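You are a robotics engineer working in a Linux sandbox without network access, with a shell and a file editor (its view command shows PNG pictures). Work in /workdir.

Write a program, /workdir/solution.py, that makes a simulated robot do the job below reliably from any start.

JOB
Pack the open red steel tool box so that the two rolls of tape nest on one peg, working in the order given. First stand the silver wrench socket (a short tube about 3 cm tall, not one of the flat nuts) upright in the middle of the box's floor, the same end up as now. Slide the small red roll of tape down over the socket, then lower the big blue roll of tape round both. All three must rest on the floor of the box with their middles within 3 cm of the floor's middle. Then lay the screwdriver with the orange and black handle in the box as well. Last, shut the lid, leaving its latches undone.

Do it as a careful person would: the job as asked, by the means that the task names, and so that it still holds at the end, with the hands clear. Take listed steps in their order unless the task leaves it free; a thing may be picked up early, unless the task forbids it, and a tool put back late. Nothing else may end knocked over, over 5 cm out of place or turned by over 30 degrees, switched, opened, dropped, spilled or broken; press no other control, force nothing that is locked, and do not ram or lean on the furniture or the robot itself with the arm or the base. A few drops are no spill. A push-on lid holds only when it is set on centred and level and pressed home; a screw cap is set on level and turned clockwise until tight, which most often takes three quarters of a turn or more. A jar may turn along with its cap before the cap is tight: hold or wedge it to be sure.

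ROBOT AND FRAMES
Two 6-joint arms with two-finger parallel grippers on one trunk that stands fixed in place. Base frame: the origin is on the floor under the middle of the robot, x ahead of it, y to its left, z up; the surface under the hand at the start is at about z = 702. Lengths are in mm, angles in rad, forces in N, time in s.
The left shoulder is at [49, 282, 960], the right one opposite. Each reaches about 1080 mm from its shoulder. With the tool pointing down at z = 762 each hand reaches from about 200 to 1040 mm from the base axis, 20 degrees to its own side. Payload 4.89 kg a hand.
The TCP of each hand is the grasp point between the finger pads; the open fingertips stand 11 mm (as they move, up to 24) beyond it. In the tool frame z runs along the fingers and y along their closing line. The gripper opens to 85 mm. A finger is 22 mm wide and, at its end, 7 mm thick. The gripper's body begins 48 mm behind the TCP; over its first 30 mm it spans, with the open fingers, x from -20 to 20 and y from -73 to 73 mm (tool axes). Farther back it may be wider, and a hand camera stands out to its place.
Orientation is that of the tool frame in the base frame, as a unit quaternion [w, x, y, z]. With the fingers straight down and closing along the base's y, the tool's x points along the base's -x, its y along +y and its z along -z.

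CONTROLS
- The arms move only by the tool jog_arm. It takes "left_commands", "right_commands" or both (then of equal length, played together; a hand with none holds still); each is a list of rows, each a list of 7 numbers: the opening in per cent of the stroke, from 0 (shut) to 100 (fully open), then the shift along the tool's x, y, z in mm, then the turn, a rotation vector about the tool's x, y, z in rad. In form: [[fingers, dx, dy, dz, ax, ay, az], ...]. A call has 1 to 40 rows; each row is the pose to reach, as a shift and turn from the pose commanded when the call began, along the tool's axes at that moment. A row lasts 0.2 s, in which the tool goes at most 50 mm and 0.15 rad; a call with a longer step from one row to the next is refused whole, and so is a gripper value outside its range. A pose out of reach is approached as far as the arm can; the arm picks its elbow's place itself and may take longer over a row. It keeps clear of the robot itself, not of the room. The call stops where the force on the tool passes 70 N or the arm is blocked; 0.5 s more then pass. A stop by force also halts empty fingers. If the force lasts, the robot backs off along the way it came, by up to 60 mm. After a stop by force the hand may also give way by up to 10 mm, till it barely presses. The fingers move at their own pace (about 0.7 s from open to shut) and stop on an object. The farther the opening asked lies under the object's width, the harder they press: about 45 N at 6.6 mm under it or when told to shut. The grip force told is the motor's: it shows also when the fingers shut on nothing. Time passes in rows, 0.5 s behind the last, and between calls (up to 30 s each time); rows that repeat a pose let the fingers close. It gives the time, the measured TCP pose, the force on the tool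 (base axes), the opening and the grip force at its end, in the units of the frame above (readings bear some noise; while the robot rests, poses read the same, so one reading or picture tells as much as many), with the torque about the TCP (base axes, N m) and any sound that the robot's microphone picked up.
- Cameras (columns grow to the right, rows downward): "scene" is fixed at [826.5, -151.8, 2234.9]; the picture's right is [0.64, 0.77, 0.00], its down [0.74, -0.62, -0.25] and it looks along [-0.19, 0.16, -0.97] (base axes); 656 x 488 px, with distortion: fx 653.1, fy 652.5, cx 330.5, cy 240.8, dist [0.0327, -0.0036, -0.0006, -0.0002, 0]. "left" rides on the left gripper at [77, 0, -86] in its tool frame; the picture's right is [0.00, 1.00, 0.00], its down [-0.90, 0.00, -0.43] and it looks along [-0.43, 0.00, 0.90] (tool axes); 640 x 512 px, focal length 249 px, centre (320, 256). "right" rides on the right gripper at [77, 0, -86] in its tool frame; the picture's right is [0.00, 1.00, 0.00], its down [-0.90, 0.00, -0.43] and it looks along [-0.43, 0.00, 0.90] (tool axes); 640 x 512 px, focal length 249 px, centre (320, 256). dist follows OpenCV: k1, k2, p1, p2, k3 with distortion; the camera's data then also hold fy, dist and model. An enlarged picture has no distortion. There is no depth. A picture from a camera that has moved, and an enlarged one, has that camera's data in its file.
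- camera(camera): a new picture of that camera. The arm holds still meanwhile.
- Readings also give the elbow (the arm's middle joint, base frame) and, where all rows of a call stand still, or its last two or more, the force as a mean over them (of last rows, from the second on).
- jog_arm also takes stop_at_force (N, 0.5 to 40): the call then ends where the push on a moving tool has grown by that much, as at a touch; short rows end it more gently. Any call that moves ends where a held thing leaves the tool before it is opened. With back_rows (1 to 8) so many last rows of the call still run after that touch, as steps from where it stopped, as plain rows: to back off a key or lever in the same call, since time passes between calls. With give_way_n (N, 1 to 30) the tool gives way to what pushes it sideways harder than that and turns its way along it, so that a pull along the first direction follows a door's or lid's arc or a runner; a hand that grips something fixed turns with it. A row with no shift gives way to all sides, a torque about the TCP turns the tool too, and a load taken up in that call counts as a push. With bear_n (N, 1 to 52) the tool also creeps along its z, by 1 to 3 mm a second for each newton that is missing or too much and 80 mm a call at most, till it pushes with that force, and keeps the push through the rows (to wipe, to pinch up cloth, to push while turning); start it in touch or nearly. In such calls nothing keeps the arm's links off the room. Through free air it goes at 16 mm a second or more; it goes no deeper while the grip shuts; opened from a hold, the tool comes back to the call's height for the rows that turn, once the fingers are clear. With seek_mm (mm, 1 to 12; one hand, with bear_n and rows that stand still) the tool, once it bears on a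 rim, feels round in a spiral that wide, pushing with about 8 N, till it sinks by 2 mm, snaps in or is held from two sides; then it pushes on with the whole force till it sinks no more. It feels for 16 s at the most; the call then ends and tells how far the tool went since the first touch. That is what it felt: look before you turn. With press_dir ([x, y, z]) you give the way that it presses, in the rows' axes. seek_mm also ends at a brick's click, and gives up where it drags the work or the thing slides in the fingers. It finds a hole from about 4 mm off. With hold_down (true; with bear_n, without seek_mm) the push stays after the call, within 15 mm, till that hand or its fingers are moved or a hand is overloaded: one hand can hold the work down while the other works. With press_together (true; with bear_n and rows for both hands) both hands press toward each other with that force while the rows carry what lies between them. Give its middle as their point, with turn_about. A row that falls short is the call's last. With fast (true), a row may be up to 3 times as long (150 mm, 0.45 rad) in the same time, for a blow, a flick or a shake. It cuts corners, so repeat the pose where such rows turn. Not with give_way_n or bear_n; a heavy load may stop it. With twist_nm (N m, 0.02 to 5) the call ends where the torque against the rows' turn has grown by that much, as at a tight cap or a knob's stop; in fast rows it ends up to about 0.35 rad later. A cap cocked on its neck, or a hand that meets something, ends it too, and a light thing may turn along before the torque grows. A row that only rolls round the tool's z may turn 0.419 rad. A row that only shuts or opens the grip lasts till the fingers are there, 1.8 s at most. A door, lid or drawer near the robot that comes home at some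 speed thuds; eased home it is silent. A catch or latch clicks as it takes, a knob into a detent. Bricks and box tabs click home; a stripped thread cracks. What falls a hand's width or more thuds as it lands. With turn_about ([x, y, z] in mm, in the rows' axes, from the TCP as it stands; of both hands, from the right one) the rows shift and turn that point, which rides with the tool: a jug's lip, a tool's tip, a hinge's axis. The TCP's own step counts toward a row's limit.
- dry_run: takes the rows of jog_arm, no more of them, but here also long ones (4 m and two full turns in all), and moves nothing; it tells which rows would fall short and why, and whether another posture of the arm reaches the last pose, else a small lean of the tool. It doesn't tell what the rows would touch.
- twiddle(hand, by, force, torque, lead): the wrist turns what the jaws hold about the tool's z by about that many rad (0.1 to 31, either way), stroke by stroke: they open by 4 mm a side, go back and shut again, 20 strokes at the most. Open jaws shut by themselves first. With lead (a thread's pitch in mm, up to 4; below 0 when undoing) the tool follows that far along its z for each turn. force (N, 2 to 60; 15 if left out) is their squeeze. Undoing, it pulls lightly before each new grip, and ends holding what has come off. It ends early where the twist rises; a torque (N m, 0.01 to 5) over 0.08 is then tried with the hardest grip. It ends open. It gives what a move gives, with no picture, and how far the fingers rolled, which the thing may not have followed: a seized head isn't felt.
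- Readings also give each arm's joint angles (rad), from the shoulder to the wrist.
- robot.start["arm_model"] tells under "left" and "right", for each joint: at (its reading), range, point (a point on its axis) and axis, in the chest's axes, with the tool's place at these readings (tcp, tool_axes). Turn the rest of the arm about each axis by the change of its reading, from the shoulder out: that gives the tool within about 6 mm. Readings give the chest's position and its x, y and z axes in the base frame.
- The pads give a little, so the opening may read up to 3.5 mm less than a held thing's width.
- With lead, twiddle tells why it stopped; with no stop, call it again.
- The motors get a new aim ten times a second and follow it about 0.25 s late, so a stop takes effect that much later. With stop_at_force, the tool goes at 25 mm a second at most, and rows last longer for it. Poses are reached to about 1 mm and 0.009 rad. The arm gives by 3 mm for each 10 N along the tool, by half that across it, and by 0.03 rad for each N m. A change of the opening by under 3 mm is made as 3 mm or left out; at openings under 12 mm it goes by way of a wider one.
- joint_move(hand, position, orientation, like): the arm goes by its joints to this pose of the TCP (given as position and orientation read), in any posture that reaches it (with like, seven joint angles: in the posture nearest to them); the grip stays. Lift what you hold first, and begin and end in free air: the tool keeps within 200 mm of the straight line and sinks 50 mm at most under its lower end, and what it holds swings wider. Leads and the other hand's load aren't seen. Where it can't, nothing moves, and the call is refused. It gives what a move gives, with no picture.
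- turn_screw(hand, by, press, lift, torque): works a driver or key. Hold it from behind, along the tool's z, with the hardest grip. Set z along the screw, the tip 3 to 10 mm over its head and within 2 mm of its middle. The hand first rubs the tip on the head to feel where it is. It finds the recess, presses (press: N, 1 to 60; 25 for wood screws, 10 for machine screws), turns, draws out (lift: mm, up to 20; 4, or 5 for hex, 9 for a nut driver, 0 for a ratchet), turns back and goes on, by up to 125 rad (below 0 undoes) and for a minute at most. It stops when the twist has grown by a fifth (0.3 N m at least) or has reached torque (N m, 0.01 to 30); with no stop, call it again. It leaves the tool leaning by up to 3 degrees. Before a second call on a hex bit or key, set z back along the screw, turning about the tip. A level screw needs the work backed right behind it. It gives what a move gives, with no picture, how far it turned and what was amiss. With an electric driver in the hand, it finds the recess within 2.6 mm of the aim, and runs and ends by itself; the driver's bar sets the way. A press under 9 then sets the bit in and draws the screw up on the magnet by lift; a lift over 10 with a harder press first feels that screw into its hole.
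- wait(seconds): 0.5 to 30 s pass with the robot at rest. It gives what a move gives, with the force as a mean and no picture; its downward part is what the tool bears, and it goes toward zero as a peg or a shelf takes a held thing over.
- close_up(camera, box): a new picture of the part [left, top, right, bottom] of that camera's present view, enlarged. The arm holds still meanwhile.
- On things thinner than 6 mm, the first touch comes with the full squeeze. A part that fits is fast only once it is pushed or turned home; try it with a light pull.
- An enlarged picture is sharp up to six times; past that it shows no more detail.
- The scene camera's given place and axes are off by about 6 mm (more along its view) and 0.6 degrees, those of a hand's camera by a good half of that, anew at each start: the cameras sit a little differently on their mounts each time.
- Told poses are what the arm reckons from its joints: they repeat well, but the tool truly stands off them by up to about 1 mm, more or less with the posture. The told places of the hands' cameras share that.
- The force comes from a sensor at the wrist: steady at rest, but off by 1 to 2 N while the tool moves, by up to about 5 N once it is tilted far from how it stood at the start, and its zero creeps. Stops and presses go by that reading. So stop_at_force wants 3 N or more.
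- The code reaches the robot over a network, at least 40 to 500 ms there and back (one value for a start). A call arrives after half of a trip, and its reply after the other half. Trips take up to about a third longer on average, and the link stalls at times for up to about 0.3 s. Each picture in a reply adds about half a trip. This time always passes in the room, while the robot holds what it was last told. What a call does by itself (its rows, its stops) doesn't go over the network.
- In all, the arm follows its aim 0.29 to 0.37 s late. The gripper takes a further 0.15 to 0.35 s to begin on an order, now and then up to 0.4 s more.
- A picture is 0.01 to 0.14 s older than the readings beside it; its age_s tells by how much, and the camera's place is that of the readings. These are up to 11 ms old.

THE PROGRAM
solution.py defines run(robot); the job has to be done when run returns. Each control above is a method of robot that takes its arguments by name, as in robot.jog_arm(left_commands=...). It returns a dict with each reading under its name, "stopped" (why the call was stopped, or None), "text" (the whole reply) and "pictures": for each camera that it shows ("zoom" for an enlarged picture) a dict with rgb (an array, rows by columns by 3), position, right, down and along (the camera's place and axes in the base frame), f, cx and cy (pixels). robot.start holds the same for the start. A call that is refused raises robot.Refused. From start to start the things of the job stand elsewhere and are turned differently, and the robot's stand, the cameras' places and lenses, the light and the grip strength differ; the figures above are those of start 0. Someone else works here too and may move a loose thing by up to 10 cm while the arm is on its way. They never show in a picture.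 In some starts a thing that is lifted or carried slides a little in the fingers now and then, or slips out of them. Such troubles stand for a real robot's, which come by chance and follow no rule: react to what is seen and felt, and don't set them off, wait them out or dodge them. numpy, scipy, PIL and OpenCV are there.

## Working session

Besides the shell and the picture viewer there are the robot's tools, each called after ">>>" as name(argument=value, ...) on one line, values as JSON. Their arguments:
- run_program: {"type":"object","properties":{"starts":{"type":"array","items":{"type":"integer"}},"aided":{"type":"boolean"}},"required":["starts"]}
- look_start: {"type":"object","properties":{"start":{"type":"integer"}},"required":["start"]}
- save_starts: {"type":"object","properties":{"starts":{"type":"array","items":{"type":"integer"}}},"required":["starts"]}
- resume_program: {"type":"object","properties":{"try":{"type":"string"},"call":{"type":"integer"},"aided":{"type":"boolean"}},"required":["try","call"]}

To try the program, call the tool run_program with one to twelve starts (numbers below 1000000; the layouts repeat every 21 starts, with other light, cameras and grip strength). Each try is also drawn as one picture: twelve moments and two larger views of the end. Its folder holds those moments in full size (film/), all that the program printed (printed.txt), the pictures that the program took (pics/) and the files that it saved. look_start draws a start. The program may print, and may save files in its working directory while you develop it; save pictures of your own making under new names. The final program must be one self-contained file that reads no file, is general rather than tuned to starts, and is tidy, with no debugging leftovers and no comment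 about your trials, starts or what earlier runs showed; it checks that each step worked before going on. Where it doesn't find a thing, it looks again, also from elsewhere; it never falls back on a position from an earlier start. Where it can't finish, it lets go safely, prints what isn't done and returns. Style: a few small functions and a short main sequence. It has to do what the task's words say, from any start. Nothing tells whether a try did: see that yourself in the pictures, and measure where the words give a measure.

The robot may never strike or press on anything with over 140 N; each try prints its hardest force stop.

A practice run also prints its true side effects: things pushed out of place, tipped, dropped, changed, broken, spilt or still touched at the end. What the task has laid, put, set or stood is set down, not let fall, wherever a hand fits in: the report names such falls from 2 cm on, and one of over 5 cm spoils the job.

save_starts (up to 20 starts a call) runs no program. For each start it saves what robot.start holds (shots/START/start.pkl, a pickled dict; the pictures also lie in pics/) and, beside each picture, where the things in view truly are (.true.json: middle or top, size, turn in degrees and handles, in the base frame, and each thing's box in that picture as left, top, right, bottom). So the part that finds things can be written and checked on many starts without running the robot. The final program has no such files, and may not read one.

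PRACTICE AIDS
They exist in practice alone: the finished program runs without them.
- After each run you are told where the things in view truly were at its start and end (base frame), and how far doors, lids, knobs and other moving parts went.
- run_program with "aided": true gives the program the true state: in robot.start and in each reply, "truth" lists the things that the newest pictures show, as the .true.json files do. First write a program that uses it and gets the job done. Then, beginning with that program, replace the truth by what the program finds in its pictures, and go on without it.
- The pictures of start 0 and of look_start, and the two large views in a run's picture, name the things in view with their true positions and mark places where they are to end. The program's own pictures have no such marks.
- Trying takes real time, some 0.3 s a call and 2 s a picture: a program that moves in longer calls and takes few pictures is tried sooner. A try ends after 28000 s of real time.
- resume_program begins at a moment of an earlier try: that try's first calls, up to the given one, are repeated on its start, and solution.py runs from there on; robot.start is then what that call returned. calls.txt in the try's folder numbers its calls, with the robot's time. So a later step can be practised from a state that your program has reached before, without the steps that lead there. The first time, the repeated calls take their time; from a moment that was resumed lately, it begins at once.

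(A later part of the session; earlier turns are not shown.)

>>> run_program(starts=[0], aided=true)

```text
start 0: the program ran to its end; ended at 393 s after 205 calls; force stops 0; side effects: none; picture: runs/009_start0/film.png
truly, at the start (base frame, mm): socket middle [317.0, -118.0, 716.0], turned 179.0 degrees; red tool box top [739.0, 239.0, 705.0], turned -91.0 degrees; insulating tape middle [435.0, -363.0, 711.0], turned 119.0 degrees; masking tape middle [496.0, -245.0, 714.0], turned -91.0 degrees; cross screwdriver middle [409.0, 68.0, 717.0], turned 162.0 degrees; tool box lid middle [905.0, 236.0, 896.0], turned to 100.0 degrees (shut 0.0, open 100.0); crimper anvil middle [574.0, 326.0, 819.0], slid to -0.0 (shut 0.0, open 11.0); left tool box latch middle [599.0, 382.0, 754.0], turned to 55.3 degrees (shut 0.0, open 60.0); right tool box latch middle [592.0, 103.0, 752.0], turned to 60.0 degrees (shut 0.0, open 60.0); crimper jaws middle [538.0, 322.0, 728.0], turned to -0.0 degrees (shut 0.0, open 6.0); rubber mallet middle [444.0, 297.0, 732.0], turned -127.0 degrees
truly, at the end (base frame, mm): socket middle [740.0, 239.0, 719.0], turned -150.0 degrees; red tool box top [739.0, 239.0, 705.0], turned -91.0 degrees; insulating tape middle [738.0, 239.0, 714.0], turned 164.0 degrees; masking tape middle [741.0, 245.0, 717.0], turned -60.0 degrees; cross screwdriver middle [739.0, 146.0, 720.0], turned 159.0 degrees; tool box lid middle [738.0, 239.0, 799.0], turned to -0.0 degrees (shut 0.0, open 100.0); crimper anvil middle [574.0, 326.0, 819.0], slid to -0.0 (shut 0.0, open 11.0); red tool box middle [739.0, 239.0, 740.0], turned -91.0 degrees; fuel bottle cap middle [650.0, -650.0, 886.0], turned -90.0 degrees; left tool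 box latch middle [598.0, 382.0, 754.0], turned to 55.5 degrees (shut 0.0, open 60.0); right tool box latch middle [592.0, 103.0, 752.0], turned to 60.0 degrees (shut 0.0, open 60.0); crimper jaws middle [538.0, 322.0, 728.0], turned to -0.0 degrees (shut 0.0, open 6.0); corner bead crimper middle [554.0, 466.0, 746.0], turned -84.0 degrees; rubber mallet middle [444.0, 297.0, 732.0], turned -127.0 degrees; white hub carton right flap middle [1016.0, 473.0, 827.0], turned to 175.0 degrees (shut -90.0, open 176.0)
truly, parts that move: tool box lid turns from 0 (shut) to 100 (open) degrees: 100 at the start, -0 to 100 on the way, -0 at the end; crimper anvil slides from 0 (shut) to 11 (open) mm: -0 at the start, -0 to -0 on the way, -0 at the end; left tool box latch turns from 0 (shut) to 60 (open) degrees: 55.3 at the start, 55.3 to 55.5 on the way, 55.5 at the end; right tool box latch turns from 0 (shut) to 60 (open) degrees: 60 at the start, 60 to 60 on the way, 60 at the end; crimper jaws turns from 0 (shut) to 6 (open) degrees: -0 at the start, -0 to -0 on the way, -0 at the end; white hub carton right flap turns from -90 (shut) to 176 (open) degrees: 175 at the start, 175 to 175 on the way, 175 at the end; green brake pad box lid turns from 0 (shut) to 150 (open) degrees: -0 at the start, -0 to -0 on the way, -0 at the end; blue brake pad box lid turns from 0 (shut) to 150 (open) degrees: -0 at the start, -0 to -0 on the way, -0 at the end
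socket left lean 0 0 room 84 31 ([317.0, -118.0, 716.0], 0, 179.0) t 68.2
  gap 23.2 44.9 ([317.0, -118.0, 716.0], 0, 179.0) [-0.2  0.4  0. ]
  inhand (array([-0., -0., 17.]), 0, 23.2)
  inhand (array([-0.,  0., 17.]), 0, 23.2)
  inhand (array([-0.,  0., 17.]), 0, 23.2)
  set True stopped in row 12 (left hand): the force on the tool changed by as much as was asked; the commanded pose now lies on the row's line, as far along as the tool got [0.5 0.2 0.2] [-0.6, 0.3, 0.7]
  open 37.5
  placed ([740.0, 239.0, 719.0], 0, -150.0) aim [ 7.39e+02  2.39e+02  7.05e+02 -3.00e-01]
red tape left lean 0 0 room 70 31 ([435.0, -363.0, 711.0], 0, 119.0) t 138.8
  gap 61.9 44.9 ([435.0, -363.0, 712.0], 0, 119.0) [ 0.5 -0.2  0.1]
  inhand (array([ 0., -0., 12.]), 0, 61.9)
  inhand (array([ 1., -0., 13.]), 0, 61.9)
  inhand (array([ 1.,  0., 12.]), 0, 61.9)
  set True stopped in row 12 (left hand): the force on the tool changed by as much as was asked; the commanded pose now lies on the row's line, as far along as the tool got [-0.3 -0.1 -0. ] [0.0, -0.1, 0.7]
  open 75.6
  placed ([738.0, 239.0, 714.0], 0, 164.0) aim [ 7.39e+02  2.39e+02  7.05e+02 -3.00e-01]
blue tape left lean 0 0 room 92 43 ([496.0, -245.0, 714.0], 0, -91.0) t 208.5
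  gap 16.5 45.2 ([497.0, -244.0, 715.0], 0, -90.0) [ 0.4 -0.3 -0.1]
  inhand (array([  1., -45.,  24.]), 0, 16.5)
  inhand (array([  0., -45.,  25.]), 0, 16.5)
  inhand (array([  0., -46.,  24.]), 1, 16.5)
  set True stopped in row 12 (left hand): the force on the tool changed by as much as was asked; the commanded pose now lies on the row's line, as far along as the tool got [-0.1  0.7 -0.2] [-0.1, -0.7, 0.7]
  open 22.4
  placed ([741.0, 245.0, 717.0], 0, -60.0) aim [ 7.39e+02  2.39e+02  7.05e+02 -3.00e-01]
screwdriver left lean 0 3.141592653589793 room 80 16 ([409.0, 68.0, 717.0], 0, 162.0) t 279.8
  gap 33.3 44.1 ([409.0, 68.0, 717.0], 1, 162.0) [-0.1 -0.  -0.3]
  inhand (array([52., -0., 12.]), 1, 33.3)
  inhand (array([52., -1., 12.]), 1, 33.3)
  inhand (array([52., -0., 11.]), 1, 33.3)
  set True stopped in row 11 (left hand): the force on the tool changed by as much as was asked; the commanded pose now lies on the row's line, as far along as the tool got [-0.  -0.1  0.3] [0.4, -0.7, 0.6]
  open 47.3
  placed ([739.0, 146.0, 720.0], 0, 159.0) aim [787.2 128.2 705.    2.8]
lid left (-243, -50, 0) 0.0 -0.4 0
False
False
4.3 [-2.6, -2.1, -6.3]
[] [-0.9, -2.2, -3.0]
-0.0
```

```bash
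cd /workdir; cat > solution.py <<'E'
import sys; sys.path.insert(0,'/workdir/dev')
import aided
def run(robot):
    sys.stdout=open('out.txt','w',buffering=1)
    aided.run(robot)
E
```

```text
(no output)
```

>>> run_program(starts=[2,6,10,13,16,8,5,14], aided=true)

```text
start 2: the program ran to its end; ended at 422 s after 207 calls; force stops 0; side effects: none; picture: runs/010_start2/film.png
truly, at the start (base frame, mm): socket middle [543.0, 49.0, 716.0], turned 149.0 degrees; red tool box top [739.0, 189.0, 705.0], turned -91.0 degrees; insulating tape middle [384.0, -421.0, 711.0], turned -138.0 degrees; masking tape middle [362.0, -161.0, 714.0], turned -51.0 degrees; cross screwdriver middle [504.0, -86.0, 717.0], turned -101.0 degrees; tool box lid middle [905.0, 186.0, 896.0], turned to 100.0 degrees (shut 0.0, open 100.0); crimper anvil middle [574.0, 276.0, 819.0], slid to -0.0 (shut 0.0, open 11.0); left tool box latch middle [599.0, 332.0, 754.0], turned to 55.3 degrees (shut 0.0, open 60.0); crimper jaws middle [538.0, 272.0, 728.0], turned to -0.0 degrees (shut 0.0, open 6.0); rubber mallet middle [444.0, 247.0, 732.0], turned -127.0 degrees; corner bead crimper middle [554.0, 416.0, 746.0], turned -84.0 degrees; red tool box middle [739.0, 189.0, 740.0], turned -91.0 degrees; right tool box latch middle [592.0, 53.0, 752.0], turned to 60.0 degrees (shut 0.0, open 60.0); spark plugs carton middle [615.0, -125.0, 729.0], turned -99.0 degrees; blue brake pad box lid middle [633.0, 537.0, 756.0], turned to -0.0 degrees (shut 0.0, open 150.0)
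truly, at the end (base frame, mm): socket middle [739.0, 190.0, 719.0], turned 132.0 degrees; red tool box top [739.0, 189.0, 705.0], turned -91.0 degrees; insulating tape middle [740.0, 190.0, 714.0], turned -45.0 degrees; masking tape middle [742.0, 197.0, 717.0], turned -26.0 degrees; tool box lid middle [738.0, 189.0, 799.0], turned to -0.0 degrees (shut 0.0, open 100.0); crimper anvil middle [574.0, 276.0, 819.0], slid to -0.0 (shut 0.0, open 11.0); red tool box middle [739.0, 189.0, 740.0], turned -91.0 degrees; fuel bottle cap middle [650.0, -700.0, 886.0], turned -90.0 degrees; left tool box latch middle [598.0, 332.0, 754.0], turned to 55.1 degrees (shut 0.0, open 60.0); right tool box latch middle [592.0, 53.0, 752.0], turned to 60.0 degrees (shut 0.0, open 60.0); crimper jaws middle [538.0, 272.0, 728.0], turned to -0.0 degrees (shut 0.0, open 6.0); corner bead crimper middle [554.0, 416.0, 746.0], turned -84.0 degrees; rubber mallet middle [444.0, 247.0, 732.0], turned -127.0 degrees; white hub carton right flap middle [1016.0, 423.0, 827.0], turned to 175.0 degrees (shut -90.0, open 176.0)
truly, parts that move: tool box lid turns from 0 (shut) to 100 (open) degrees: 100 at the start, -0 to 100 on the way, -0 at the end; crimper anvil slides from 0 (shut) to 11 (open) mm: -0 at the start, -0 to -0 on the way, -0 at the end; left tool box latch turns from 0 (shut) to 60 (open) degrees: 55.3 at the start, 55.1 to 55.4 on the way, 55.1 at the end; crimper jaws turns from 0 (shut) to 6 (open) degrees: -0 at the start, -0 to -0 on the way, -0 at the end; right tool box latch turns from 0 (shut) to 60 (open) degrees: 60 at the start, 60 to 60 on the way, 60 at the end; blue brake pad box lid turns from 0 (shut) to 150 (open) degrees: -0 at the start, -0 to -0 on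 the way, -0 at the end; white hub carton right flap turns from -90 (shut) to 176 (open) degrees: 175 at the start, 175 to 175 on the way, 175 at the end; green brake pad box lid turns from 0 (shut) to 150 (open) degrees: -0 at the start, -0 to -0 on the way, -0 at the end

start 6: the program crashed; ended at 369 s after 191 calls; force stops 0; side effects: none; picture: runs/010_start6/film.png
truly, at the start (base frame, mm): socket middle [281.0, -269.0, 716.0], turned -5.0 degrees; red tool box top [739.0, 139.0, 705.0], turned -91.0 degrees; insulating tape middle [352.0, -305.0, 711.0], turned -22.0 degrees; masking tape middle [490.0, -407.0, 714.0], turned -109.0 degrees; cross screwdriver middle [403.0, -40.0, 717.0], turned -158.0 degrees; tool box lid middle [905.0, 136.0, 896.0], turned to 100.0 degrees (shut 0.0, open 100.0); crimper anvil middle [574.0, 226.0, 819.0], slid to -0.0 (shut 0.0, open 11.0); right tool box latch middle [592.0, 3.0, 752.0], turned to 60.0 degrees (shut 0.0, open 60.0); left tool box latch middle [599.0, 282.0, 754.0], turned to 55.3 degrees (shut 0.0, open 60.0); crimper jaws middle [538.0, 222.0, 728.0], turned to -0.0 degrees (shut 0.0, open 6.0); rubber mallet middle [444.0, 197.0, 732.0], turned -127.0 degrees; corner bead crimper middle [554.0, 366.0, 746.0], turned -84.0 degrees; red tool box middle [739.0, 139.0, 740.0], turned -91.0 degrees
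truly, at the end (base frame, mm): socket middle [739.0, 140.0, 719.0], turned -45.0 degrees; red tool box top [739.0, 139.0, 705.0], turned -91.0 degrees; insulating tape middle [740.0, 137.0, 714.0], turned 83.0 degrees; masking tape middle [744.0, 132.0, 717.0], turned -48.0 degrees; cross screwdriver middle [738.0, 22.0, 720.0], turned -161.0 degrees; tool box lid middle [905.0, 136.0, 896.0], turned to 100.0 degrees (shut 0.0, open 100.0); crimper anvil middle [574.0, 226.0, 819.0], slid to -0.0 (shut 0.0, open 11.0); right tool box latch middle [592.0, 3.0, 752.0], turned to 60.0 degrees (shut 0.0, open 60.0); red tool box middle [739.0, 139.0, 740.0], turned -91.0 degrees; left tool box latch middle [599.0, 282.0, 754.0], turned to 55.4 degrees (shut 0.0, open 60.0); crimper jaws middle [538.0, 222.0, 728.0], turned to -0.0 degrees (shut 0.0, open 6.0); rubber mallet middle [444.0, 197.0, 732.0], turned -127.0 degrees; corner bead crimper middle [554.0, 366.0, 746.0], turned -84.0 degrees
truly, parts that move: tool box lid turns from 0 (shut) to 100 (open) degrees: 100 at the start, 100 to 100 on the way, 100 at the end; crimper anvil slides from 0 (shut) to 11 (open) mm: -0 at the start, -0 to -0 on the way, -0 at the end; right tool box latch turns from 0 (shut) to 60 (open) degrees: 60 at the start, 60 to 60 on the way, 60 at the end; left tool box latch turns from 0 (shut) to 60 (open) degrees: 55.3 at the start, 55.3 to 55.4 on the way, 55.4 at the end; crimper jaws turns from 0 (shut) to 6 (open) degrees: -0 at the start, -0 to -0 on the way, -0 at the end; blue brake pad box lid turns from 0 (shut) to 150 (open) degrees: -0 at the start, -0 to -0 on the way, -0 at the end; green brake pad box lid turns from 0 (shut) to 150 (open) degrees: -0 at the start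, -0 to -0 on the way, -0 at the end; white hub carton right flap turns from -90 (shut) to 176 (open) degrees: 175 at the start, 175 to 175 on the way, 175 at the end
Traceback (most recent call last):
  File "solution.py", line 5, in run
    aided.run(robot)
    ~~~~~~~~~^^^^^^^
  File "/workdir/dev/aided.py", line 113, in run
    A.park(OTHER[hand]); A.set_gap(hand,60); A.travel(hand,P[0],10)
                                             ~~~~~~~~^^^^^^^^^^^^^^
  File "/workdir/dev/core.py", line 345, in travel
    raise Trouble(f"the {hand} hand finds no free way")
core.Trouble: the right hand finds no free way

start 10: the program ran to its end; ended at 393 s after 206 calls; force stops 0; side effects: none; picture: runs/010_start10/film.png
truly, at the start (base frame, mm): socket middle [499.0, 64.0, 716.0], turned -104.0 degrees; red tool box top [724.0, 228.0, 705.0], turned 89.0 degrees; insulating tape middle [323.0, 6.0, 711.0], turned 26.0 degrees; masking tape middle [483.0, -244.0, 714.0], turned -40.0 degrees; cross screwdriver middle [340.0, 80.0, 717.0], turned 0.0 degrees; tool box lid middle [558.0, 233.0, 896.0], turned to 100.0 degrees (shut 0.0, open 100.0); crimper anvil middle [518.0, 344.0, 819.0], slid to -0.0 (shut 0.0, open 11.0); rubber mallet middle [394.0, 303.0, 732.0], turned -126.0 degrees; crimper jaws middle [483.0, 339.0, 728.0], turned to -0.0 degrees (shut 0.0, open 6.0); corner bead crimper middle [495.0, 484.0, 746.0], turned -82.0 degrees; spark plugs carton middle [565.0, -75.0, 729.0], turned -99.0 degrees; blue brake pad box lid middle [583.0, 587.0, 756.0], turned to -0.0 degrees (shut 0.0, open 150.0)
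truly, at the end (base frame, mm): socket middle [724.0, 229.0, 719.0], turned -44.0 degrees; red tool box top [724.0, 229.0, 705.0], turned 88.0 degrees; masking tape middle [723.0, 220.0, 717.0], turned -42.0 degrees; cross screwdriver middle [722.0, 110.0, 720.0], turned -161.0 degrees; tool box lid middle [725.0, 229.0, 799.0], turned to -0.0 degrees (shut 0.0, open 100.0); fuel bottle cap middle [600.0, -650.0, 886.0], turned -90.0 degrees; crimper anvil middle [518.0, 344.0, 819.0], slid to -0.0 (shut 0.0, open 11.0); red tool box middle [724.0, 229.0, 740.0], turned 88.0 degrees; left tool box latch middle [864.0, 85.0, 752.0], turned to 60.0 degrees (shut 0.0, open 60.0); right tool box latch middle [872.0, 365.0, 752.0], turned to 60.0 degrees (shut 0.0, open 60.0); white hub carton right flap middle [966.0, 473.0, 827.0], turned to 175.0 degrees (shut -90.0, open 176.0); wrapped lamp shade middle [1035.0, 253.0, 782.0], turned -90.0 degrees; crimper jaws middle [483.0, 339.0, 728.0], turned to -0.0 degrees (shut 0.0, open 6.0); fuel bottle middle [600.0, -650.0, 797.0], turned -90.0 degrees
truly, parts that move: tool box lid turns from 0 (shut) to 100 (open) degrees: 100 at the start, -0 to 100 on the way, -0 at the end; crimper anvil slides from 0 (shut) to 11 (open) mm: -0 at the start, -0 to -0 on the way, -0 at the end; crimper jaws turns from 0 (shut) to 6 (open) degrees: -0 at the start, -0 to -0 on the way, -0 at the end; blue brake pad box lid turns from 0 (shut) to 150 (open) degrees: -0 at the start, -0 to -0 on the way, -0 at the end; right tool box latch turns from 0 (shut) to 60 (open) degrees: 60 at the start, 60 to 60 on the way, 60 at the end; left tool box latch turns from 0 (shut) to 60 (open) degrees: 60 at the start, 60 to 60 on the way,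 60 at the end; white hub carton right flap turns from -90 (shut) to 176 (open) degrees: 175 at the start, 175 to 175 on the way, 175 at the end; green brake pad box lid turns from 0 (shut) to 150 (open) degrees: -0 at the start, -0 to -0 on the way, -0 at the end

start 13: the program crashed; ended at 407 s after 202 calls; force stops 0; side effects: none; picture: runs/010_start13/film.png
truly, at the start (base frame, mm): socket middle [276.0, -134.0, 716.0], turned -175.0 degrees; red tool box top [739.0, 139.0, 705.0], turned -91.0 degrees; insulating tape middle [376.0, -458.0, 711.0], turned -91.0 degrees; masking tape middle [523.0, -352.0, 714.0], turned -66.0 degrees; cross screwdriver middle [398.0, -69.0, 717.0], turned -41.0 degrees; tool box lid middle [905.0, 136.0, 896.0], turned to 100.0 degrees (shut 0.0, open 100.0); crimper anvil middle [574.0, 226.0, 819.0], slid to -0.0 (shut 0.0, open 11.0); fuel bottle cap middle [650.0, -750.0, 886.0], turned -90.0 degrees; right tool box latch middle [592.0, 3.0, 752.0], turned to 60.0 degrees (shut 0.0, open 60.0); left tool box latch middle [599.0, 282.0, 754.0], turned to 55.3 degrees (shut 0.0, open 60.0); crimper jaws middle [538.0, 222.0, 728.0], turned to -0.0 degrees (shut 0.0, open 6.0); rubber mallet middle [444.0, 197.0, 732.0], turned -127.0 degrees; corner bead crimper middle [554.0, 366.0, 746.0], turned -84.0 degrees; red tool box middle [739.0, 139.0, 740.0], turned -91.0 degrees; fuel bottle middle [650.0, -750.0, 797.0], turned -90.0 degrees
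truly, at the end (base frame, mm): socket middle [739.0, 139.0, 719.0], turned -175.0 degrees; red tool box top [739.0, 139.0, 705.0], turned -91.0 degrees; insulating tape middle [739.0, 139.0, 714.0], turned -106.0 degrees; masking tape middle [743.0, 133.0, 717.0], turned -20.0 degrees; cross screwdriver middle [739.0, 22.0, 720.0], turned -161.0 degrees; tool box lid middle [905.0, 136.0, 896.0], turned to 100.0 degrees (shut 0.0, open 100.0); crimper anvil middle [574.0, 226.0, 819.0], slid to -0.0 (shut 0.0, open 11.0); right tool box latch middle [592.0, 3.0, 752.0], turned to 60.0 degrees (shut 0.0, open 60.0); red tool box middle [739.0, 139.0, 740.0], turned -91.0 degrees; left tool box latch middle [599.0, 282.0, 754.0], turned to 55.4 degrees (shut 0.0, open 60.0); crimper jaws middle [538.0, 222.0, 728.0], turned to -0.0 degrees (shut 0.0, open 6.0); rubber mallet middle [444.0, 197.0, 732.0], turned -127.0 degrees; corner bead crimper middle [554.0, 366.0, 746.0], turned -84.0 degrees
truly, parts that move: tool box lid turns from 0 (shut) to 100 (open) degrees: 100 at the start, 100 to 100 on the way, 100 at the end; crimper anvil slides from 0 (shut) to 11 (open) mm: -0 at the start, -0 to -0 on the way, -0 at the end; right tool box latch turns from 0 (shut) to 60 (open) degrees: 60 at the start, 60 to 60 on the way, 60 at the end; left tool box latch turns from 0 (shut) to 60 (open) degrees: 55.3 at the start, 55.3 to 55.4 on the way, 55.4 at the end; crimper jaws turns from 0 (shut) to 6 (open) degrees: -0 at the start, -0 to -0 on the way, -0 at the end; blue brake pad box lid turns from 0 (shut) to 150 (open) degrees: -0 at the start, -0 to -0 on the way, -0 at the end; green brake pad box lid turns from 0 (shut) to 150 (open) degrees: -0 at the start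, -0 to -0 on the way, -0 at the end; white hub carton right flap turns from -90 (shut) to 176 (open) degrees: 175 at the start, 175 to 175 on the way, 175 at the end
Traceback (most recent call last):
  File "solution.py", line 5, in run
    aided.run(robot)
    ~~~~~~~~~^^^^^^^
  File "/workdir/dev/aided.py", line 113, in run
    A.park(OTHER[hand]); A.set_gap(hand,60); A.travel(hand,P[0],10)
                                             ~~~~~~~~^^^^^^^^^^^^^^
  File "/workdir/dev/core.py", line 345, in travel
    raise Trouble(f"the {hand} hand finds no free way")
core.Trouble: the right hand finds no free way

start 16: the program ran to its end; ended at 405 s after 223 calls; force stops 0; side effects: none; picture: runs/010_start16/film.png
truly, at the start (base frame, mm): socket middle [678.0, -53.0, 716.0], turned 27.0 degrees; red tool box top [671.0, 303.0, 705.0], turned -46.0 degrees; insulating tape middle [750.0, -436.0, 711.0], turned 88.0 degrees; masking tape middle [706.0, -183.0, 714.0], turned -136.0 degrees; cross screwdriver middle [564.0, -61.0, 717.0], turned -133.0 degrees; tool box lid middle [791.0, 417.0, 896.0], turned to 100.0 degrees (shut 0.0, open 100.0); crimper anvil middle [494.0, 247.0, 819.0], slid to -0.0 (shut 0.0, open 11.0); left tool box latch middle [471.0, 305.0, 754.0], turned to 55.3 degrees (shut 0.0, open 60.0); corner bead crimper middle [380.0, 333.0, 746.0], turned -39.0 degrees; rubber mallet middle [423.0, 135.0, 732.0], turned -82.0 degrees; crimper jaws middle [471.0, 219.0, 728.0], turned to -0.0 degrees (shut 0.0, open 6.0); blue brake pad box lid middle [351.0, 474.0, 756.0], turned to -0.0 degrees (shut 0.0, open 150.0); red tool box middle [671.0, 303.0, 740.0], turned -46.0 degrees; right tool box latch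 middle [664.0, 102.0, 752.0], turned to 60.0 degrees (shut 0.0, open 60.0); blue brake pad box middle [365.0, 491.0, 732.0], turned -39.0 degrees; green brake pad box lid middle [462.0, 593.0, 763.0], turned to -0.0 degrees (shut 0.0, open 150.0)
truly, at the end (base frame, mm): socket middle [719.0, 2.0, 716.0], turned 8.0 degrees; red tool box top [671.0, 303.0, 705.0], turned -46.0 degrees; insulating tape middle [671.0, 304.0, 714.0], turned 0.0 degrees; masking tape middle [671.0, 310.0, 717.0], turned -106.0 degrees; cross screwdriver middle [591.0, 387.0, 720.0], turned -157.0 degrees; tool box lid middle [671.0, 302.0, 799.0], turned to -0.0 degrees (shut 0.0, open 100.0); crimper anvil middle [494.0, 247.0, 819.0], slid to -0.0 (shut 0.0, open 11.0); red tool box middle [671.0, 303.0, 740.0], turned -46.0 degrees; left tool box latch middle [471.0, 305.0, 754.0], turned to 55.5 degrees (shut 0.0, open 60.0); right tool box latch middle [664.0, 102.0, 752.0], turned to 60.0 degrees (shut 0.0, open 60.0); crimper jaws middle [471.0, 219.0, 728.0], turned to -0.0 degrees (shut 0.0, open 6.0); corner bead crimper middle [380.0, 333.0, 746.0], turned -39.0 degrees; rubber mallet middle [422.0, 135.0, 732.0], turned -82.0 degrees; white hub carton right flap middle [702.0, 664.0, 827.0], turned to 175.0 degrees (shut -90.0, open 176.0)
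truly, parts that move: tool box lid turns from 0 (shut) to 100 (open) degrees: 100 at the start, -0 to 100 on the way, -0 at the end; crimper anvil slides from 0 (shut) to 11 (open) mm: -0 at the start, -0 to -0 on the way, -0 at the end; left tool box latch turns from 0 (shut) to 60 (open) degrees: 55.3 at the start, 55.3 to 55.5 on the way, 55.5 at the end; crimper jaws turns from 0 (shut) to 6 (open) degrees: -0 at the start, -0 to -0 on the way, -0 at the end; blue brake pad box lid turns from 0 (shut) to 150 (open) degrees: -0 at the start, -0 to -0 on the way, -0 at the end; right tool box latch turns from 0 (shut) to 60 (open) degrees: 60 at the start, 60 to 60 on the way, 60 at the end; green brake pad box lid turns from 0 (shut) to 150 (open) degrees: -0 at the start, -0 to -0 on the way, -0 at the end; white hub carton left flap turns from -90 (shut) to 176 (open) degrees: 175.5 at the start, 175.5 to 175.5 on the way, 175.5 at the end

start 8: the program ran to its end; ended at 400 s after 208 calls; force stops 0; side effects: none; picture: runs/010_start8/film.png
truly, at the start (base frame, mm): socket middle [262.0, -255.0, 716.0], turned 19.0 degrees; red tool box top [739.0, 189.0, 705.0], turned -91.0 degrees; insulating tape middle [346.0, -95.0, 711.0], turned 165.0 degrees; masking tape middle [451.0, -433.0, 714.0], turned -107.0 degrees; cross screwdriver middle [334.0, 25.0, 717.0], turned 6.0 degrees; tool box lid middle [905.0, 186.0, 896.0], turned to 100.0 degrees (shut 0.0, open 100.0); crimper anvil middle [574.0, 276.0, 819.0], slid to -0.0 (shut 0.0, open 11.0); rubber mallet middle [444.0, 247.0, 732.0], turned -127.0 degrees; left tool box latch middle [599.0, 332.0, 754.0], turned to 55.3 degrees (shut 0.0, open 60.0); crimper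 jaws middle [538.0, 272.0, 728.0], turned to -0.0 degrees (shut 0.0, open 6.0); right tool box latch middle [592.0, 53.0, 752.0], turned to 60.0 degrees (shut 0.0, open 60.0); corner bead crimper middle [554.0, 416.0, 746.0], turned -84.0 degrees; red tool box middle [739.0, 189.0, 740.0], turned -91.0 degrees
truly, at the end (base frame, mm): socket middle [735.0, 190.0, 719.0], turned -62.0 degrees; red tool box top [734.0, 189.0, 705.0], turned -92.0 degrees; insulating tape middle [734.0, 188.0, 714.0], turned -166.0 degrees; tool box lid middle [734.0, 189.0, 799.0], turned to -0.0 degrees (shut 0.0, open 100.0); crimper anvil middle [574.0, 276.0, 819.0], slid to -0.0 (shut 0.0, open 11.0); red tool box middle [734.0, 189.0, 740.0], turned -92.0 degrees; fuel bottle cap middle [650.0, -700.0, 886.0], turned -90.0 degrees; left tool box latch middle [596.0, 334.0, 755.0], turned to 49.8 degrees (shut 0.0, open 60.0); right tool box latch middle [586.0, 54.0, 752.0], turned to 60.0 degrees (shut 0.0, open 60.0); crimper jaws middle [538.0, 272.0, 728.0], turned to -0.0 degrees (shut 0.0, open 6.0); corner bead crimper middle [554.0, 416.0, 746.0], turned -84.0 degrees; rubber mallet middle [444.0, 247.0, 732.0], turned -127.0 degrees; white hub carton right flap middle [1016.0, 423.0, 827.0], turned to 175.0 degrees (shut -90.0, open 176.0)
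truly, parts that move: tool box lid turns from 0 (shut) to 100 (open) degrees: 100 at the start, -0 to 100 on the way, -0 at the end; crimper anvil slides from 0 (shut) to 11 (open) mm: -0 at the start, -0 to -0 on the way, -0 at the end; left tool box latch turns from 0 (shut) to 60 (open) degrees: 55.3 at the start, 49.8 to 55.4 on the way, 49.8 at the end; crimper jaws turns from 0 (shut) to 6 (open) degrees: -0 at the start, -0 to -0 on the way, -0 at the end; right tool box latch turns from 0 (shut) to 60 (open) degrees: 60 at the start, 60 to 60 on the way, 60 at the end; blue brake pad box lid turns from 0 (shut) to 150 (open) degrees: -0 at the start, -0 to -0 on the way, -0 at the end; white hub carton right flap turns from -90 (shut) to 176 (open) degrees: 175 at the start, 175 to 175 on the way, 175 at the end; green brake pad box lid turns from 0 (shut) to 150 (open) degrees: -0 at the start, -0 to -0 on the way, -0 at the end

start 5: the program ran to its end; ended at 385 s after 208 calls; force stops 0; side effects: none; picture: runs/010_start5/film.png
truly, at the start (base frame, mm): socket middle [430.0, 9.0, 716.0], turned -143.0 degrees; red tool box top [789.0, 139.0, 705.0], turned -91.0 degrees; insulating tape middle [354.0, -213.0, 711.0], turned 42.0 degrees; masking tape middle [703.0, -344.0, 714.0], turned 158.0 degrees; cross screwdriver middle [522.0, -76.0, 717.0], turned 66.0 degrees; tool box lid middle [955.0, 135.0, 896.0], turned to 100.0 degrees (shut 0.0, open 100.0); crimper anvil middle [624.0, 226.0, 819.0], slid to -0.0 (shut 0.0, open 11.0); left tool box latch middle [649.0, 282.0, 754.0], turned to 55.3 degrees (shut 0.0, open 60.0); rubber mallet middle [494.0, 197.0, 732.0], turned -127.0 degrees; corner bead crimper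 middle [604.0, 366.0, 746.0], turned -84.0 degrees; crimper jaws middle [588.0, 222.0, 728.0], turned to -0.0 degrees (shut 0.0, open 6.0); spark plugs carton middle [665.0, -175.0, 729.0], turned -99.0 degrees; blue brake pad box lid middle [683.0, 487.0, 756.0], turned to -0.0 degrees (shut 0.0, open 150.0); fuel bottle cap middle [700.0, -750.0, 886.0], turned -90.0 degrees
truly, at the end (base frame, mm): socket middle [788.0, 139.0, 719.0], turned -134.0 degrees; red tool box top [789.0, 139.0, 705.0], turned -91.0 degrees; insulating tape middle [788.0, 138.0, 714.0], turned 87.0 degrees; masking tape middle [789.0, 131.0, 717.0], turned 173.0 degrees; cross screwdriver middle [789.0, 47.0, 720.0], turned 159.0 degrees; tool box lid middle [788.0, 139.0, 799.0], turned to -0.0 degrees (shut 0.0, open 100.0); crimper anvil middle [624.0, 226.0, 819.0], slid to -0.0 (shut 0.0, open 11.0); right tool box latch middle [642.0, 2.0, 752.0], turned to 60.0 degrees (shut 0.0, open 60.0); red tool box middle [789.0, 139.0, 740.0], turned -91.0 degrees; left tool box latch middle [648.0, 282.0, 754.0], turned to 55.4 degrees (shut 0.0, open 60.0); crimper jaws middle [588.0, 222.0, 728.0], turned to -0.0 degrees (shut 0.0, open 6.0); rubber mallet middle [494.0, 197.0, 732.0], turned -127.0 degrees; spark plugs carton middle [665.0, -175.0, 729.0], turned -99.0 degrees; corner bead crimper middle [604.0, 366.0, 746.0], turned -84.0 degrees
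truly, parts that move: tool box lid turns from 0 (shut) to 100 (open) degrees: 100 at the start, -0 to 100 on the way, -0 at the end; crimper anvil slides from 0 (shut) to 11 (open) mm: -0 at the start, -0 to -0 on the way, -0 at the end; left tool box latch turns from 0 (shut) to 60 (open) degrees: 55.3 at the start, 55.3 to 55.4 on the way, 55.4 at the end; crimper jaws turns from 0 (shut) to 6 (open) degrees: -0 at the start, -0 to -0 on the way, -0 at the end; blue brake pad box lid turns from 0 (shut) to 150 (open) degrees: -0 at the start, -0 to -0 on the way, -0 at the end; right tool box latch turns from 0 (shut) to 60 (open) degrees: 60 at the start, 60 to 60 on the way, 60 at the end; white hub carton right flap turns from -90 (shut) to 176 (open) degrees: 175 at the start, 175 to 175 on the way, 175 at the end; green brake pad box lid turns from 0 (shut) to 150 (open) degrees: -0 at the start, -0 to -0 on the way, -0 at the end

start 14: the program ran to its end; ended at 409 s after 230 calls; force stops 0; side effects: socket tipped; picture: runs/010_start14/film.png
truly, at the start (base frame, mm): socket middle [222.0, -198.0, 716.0], turned 6.0 degrees; red tool box top [689.0, 189.0, 705.0], turned -91.0 degrees; insulating tape middle [307.0, -49.0, 711.0], turned -11.0 degrees; masking tape middle [612.0, -310.0, 714.0], turned -177.0 degrees; cross screwdriver middle [384.0, 26.0, 717.0], turned 5.0 degrees; tool box lid middle [855.0, 186.0, 896.0], turned to 100.0 degrees (shut 0.0, open 100.0); crimper anvil middle [524.0, 276.0, 819.0], slid to -0.0 (shut 0.0, open 11.0); left tool box latch middle [549.0, 332.0, 754.0], turned to 55.3 degrees (shut 0.0, open 60.0)
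truly, at the end (base frame, mm): socket middle [689.0, 190.0, 719.0], turned -75.0 degrees; red tool box top [689.0, 189.0, 705.0], turned -91.0 degrees; insulating tape middle [689.0, 188.0, 714.0], turned 19.0 degrees; tool box lid middle [688.0, 189.0, 799.0], turned to -0.0 degrees (shut 0.0, open 100.0); crimper anvil middle [524.0, 276.0, 819.0], slid to -0.0 (shut 0.0, open 11.0); fuel bottle cap middle [600.0, -700.0, 886.0], turned -90.0 degrees; red tool box middle [689.0, 189.0, 740.0], turned -91.0 degrees; left tool box latch middle [548.0, 332.0, 754.0], turned to 55.5 degrees (shut 0.0, open 60.0); right tool box latch middle [542.0, 53.0, 752.0], turned to 60.0 degrees (shut 0.0, open 60.0); crimper jaws middle [488.0, 272.0, 728.0], turned to -0.0 degrees (shut 0.0, open 6.0); corner bead crimper middle [504.0, 416.0, 746.0], turned -84.0 degrees; rubber mallet middle [394.0, 247.0, 732.0], turned -127.0 degrees; white hub carton right flap middle [966.0, 423.0, 827.0], turned to 175.0 degrees (shut -90.0, open 176.0)
truly, parts that move: tool box lid turns from 0 (shut) to 100 (open) degrees: 100 at the start, -0 to 100 on the way, -0 at the end; crimper anvil slides from 0 (shut) to 11 (open) mm: -0 at the start, -0 to -0 on the way, -0 at the end; left tool box latch turns from 0 (shut) to 60 (open) degrees: 55.3 at the start, 55.3 to 55.5 on the way, 55.5 at the end; right tool box latch turns from 0 (shut) to 60 (open) degrees: 60 at the start, 60 to 60 on the way, 60 at the end; crimper jaws turns from 0 (shut) to 6 (open) degrees: -0 at the start, -0 to -0 on the way, -0 at the end; blue brake pad box lid turns from 0 (shut) to 150 (open) degrees: -0 at the start, -0 to -0 on the way, -0 at the end; white hub carton right flap turns from -90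 (shut) to 176 (open) degrees: 175 at the start, 175 to 175 on the way, 175 at the end; red-printed nail carton front flap turns from -90 (shut) to 176 (open) degrees: 176 at the start, 176 to 176 on the way, 176 at the end
```

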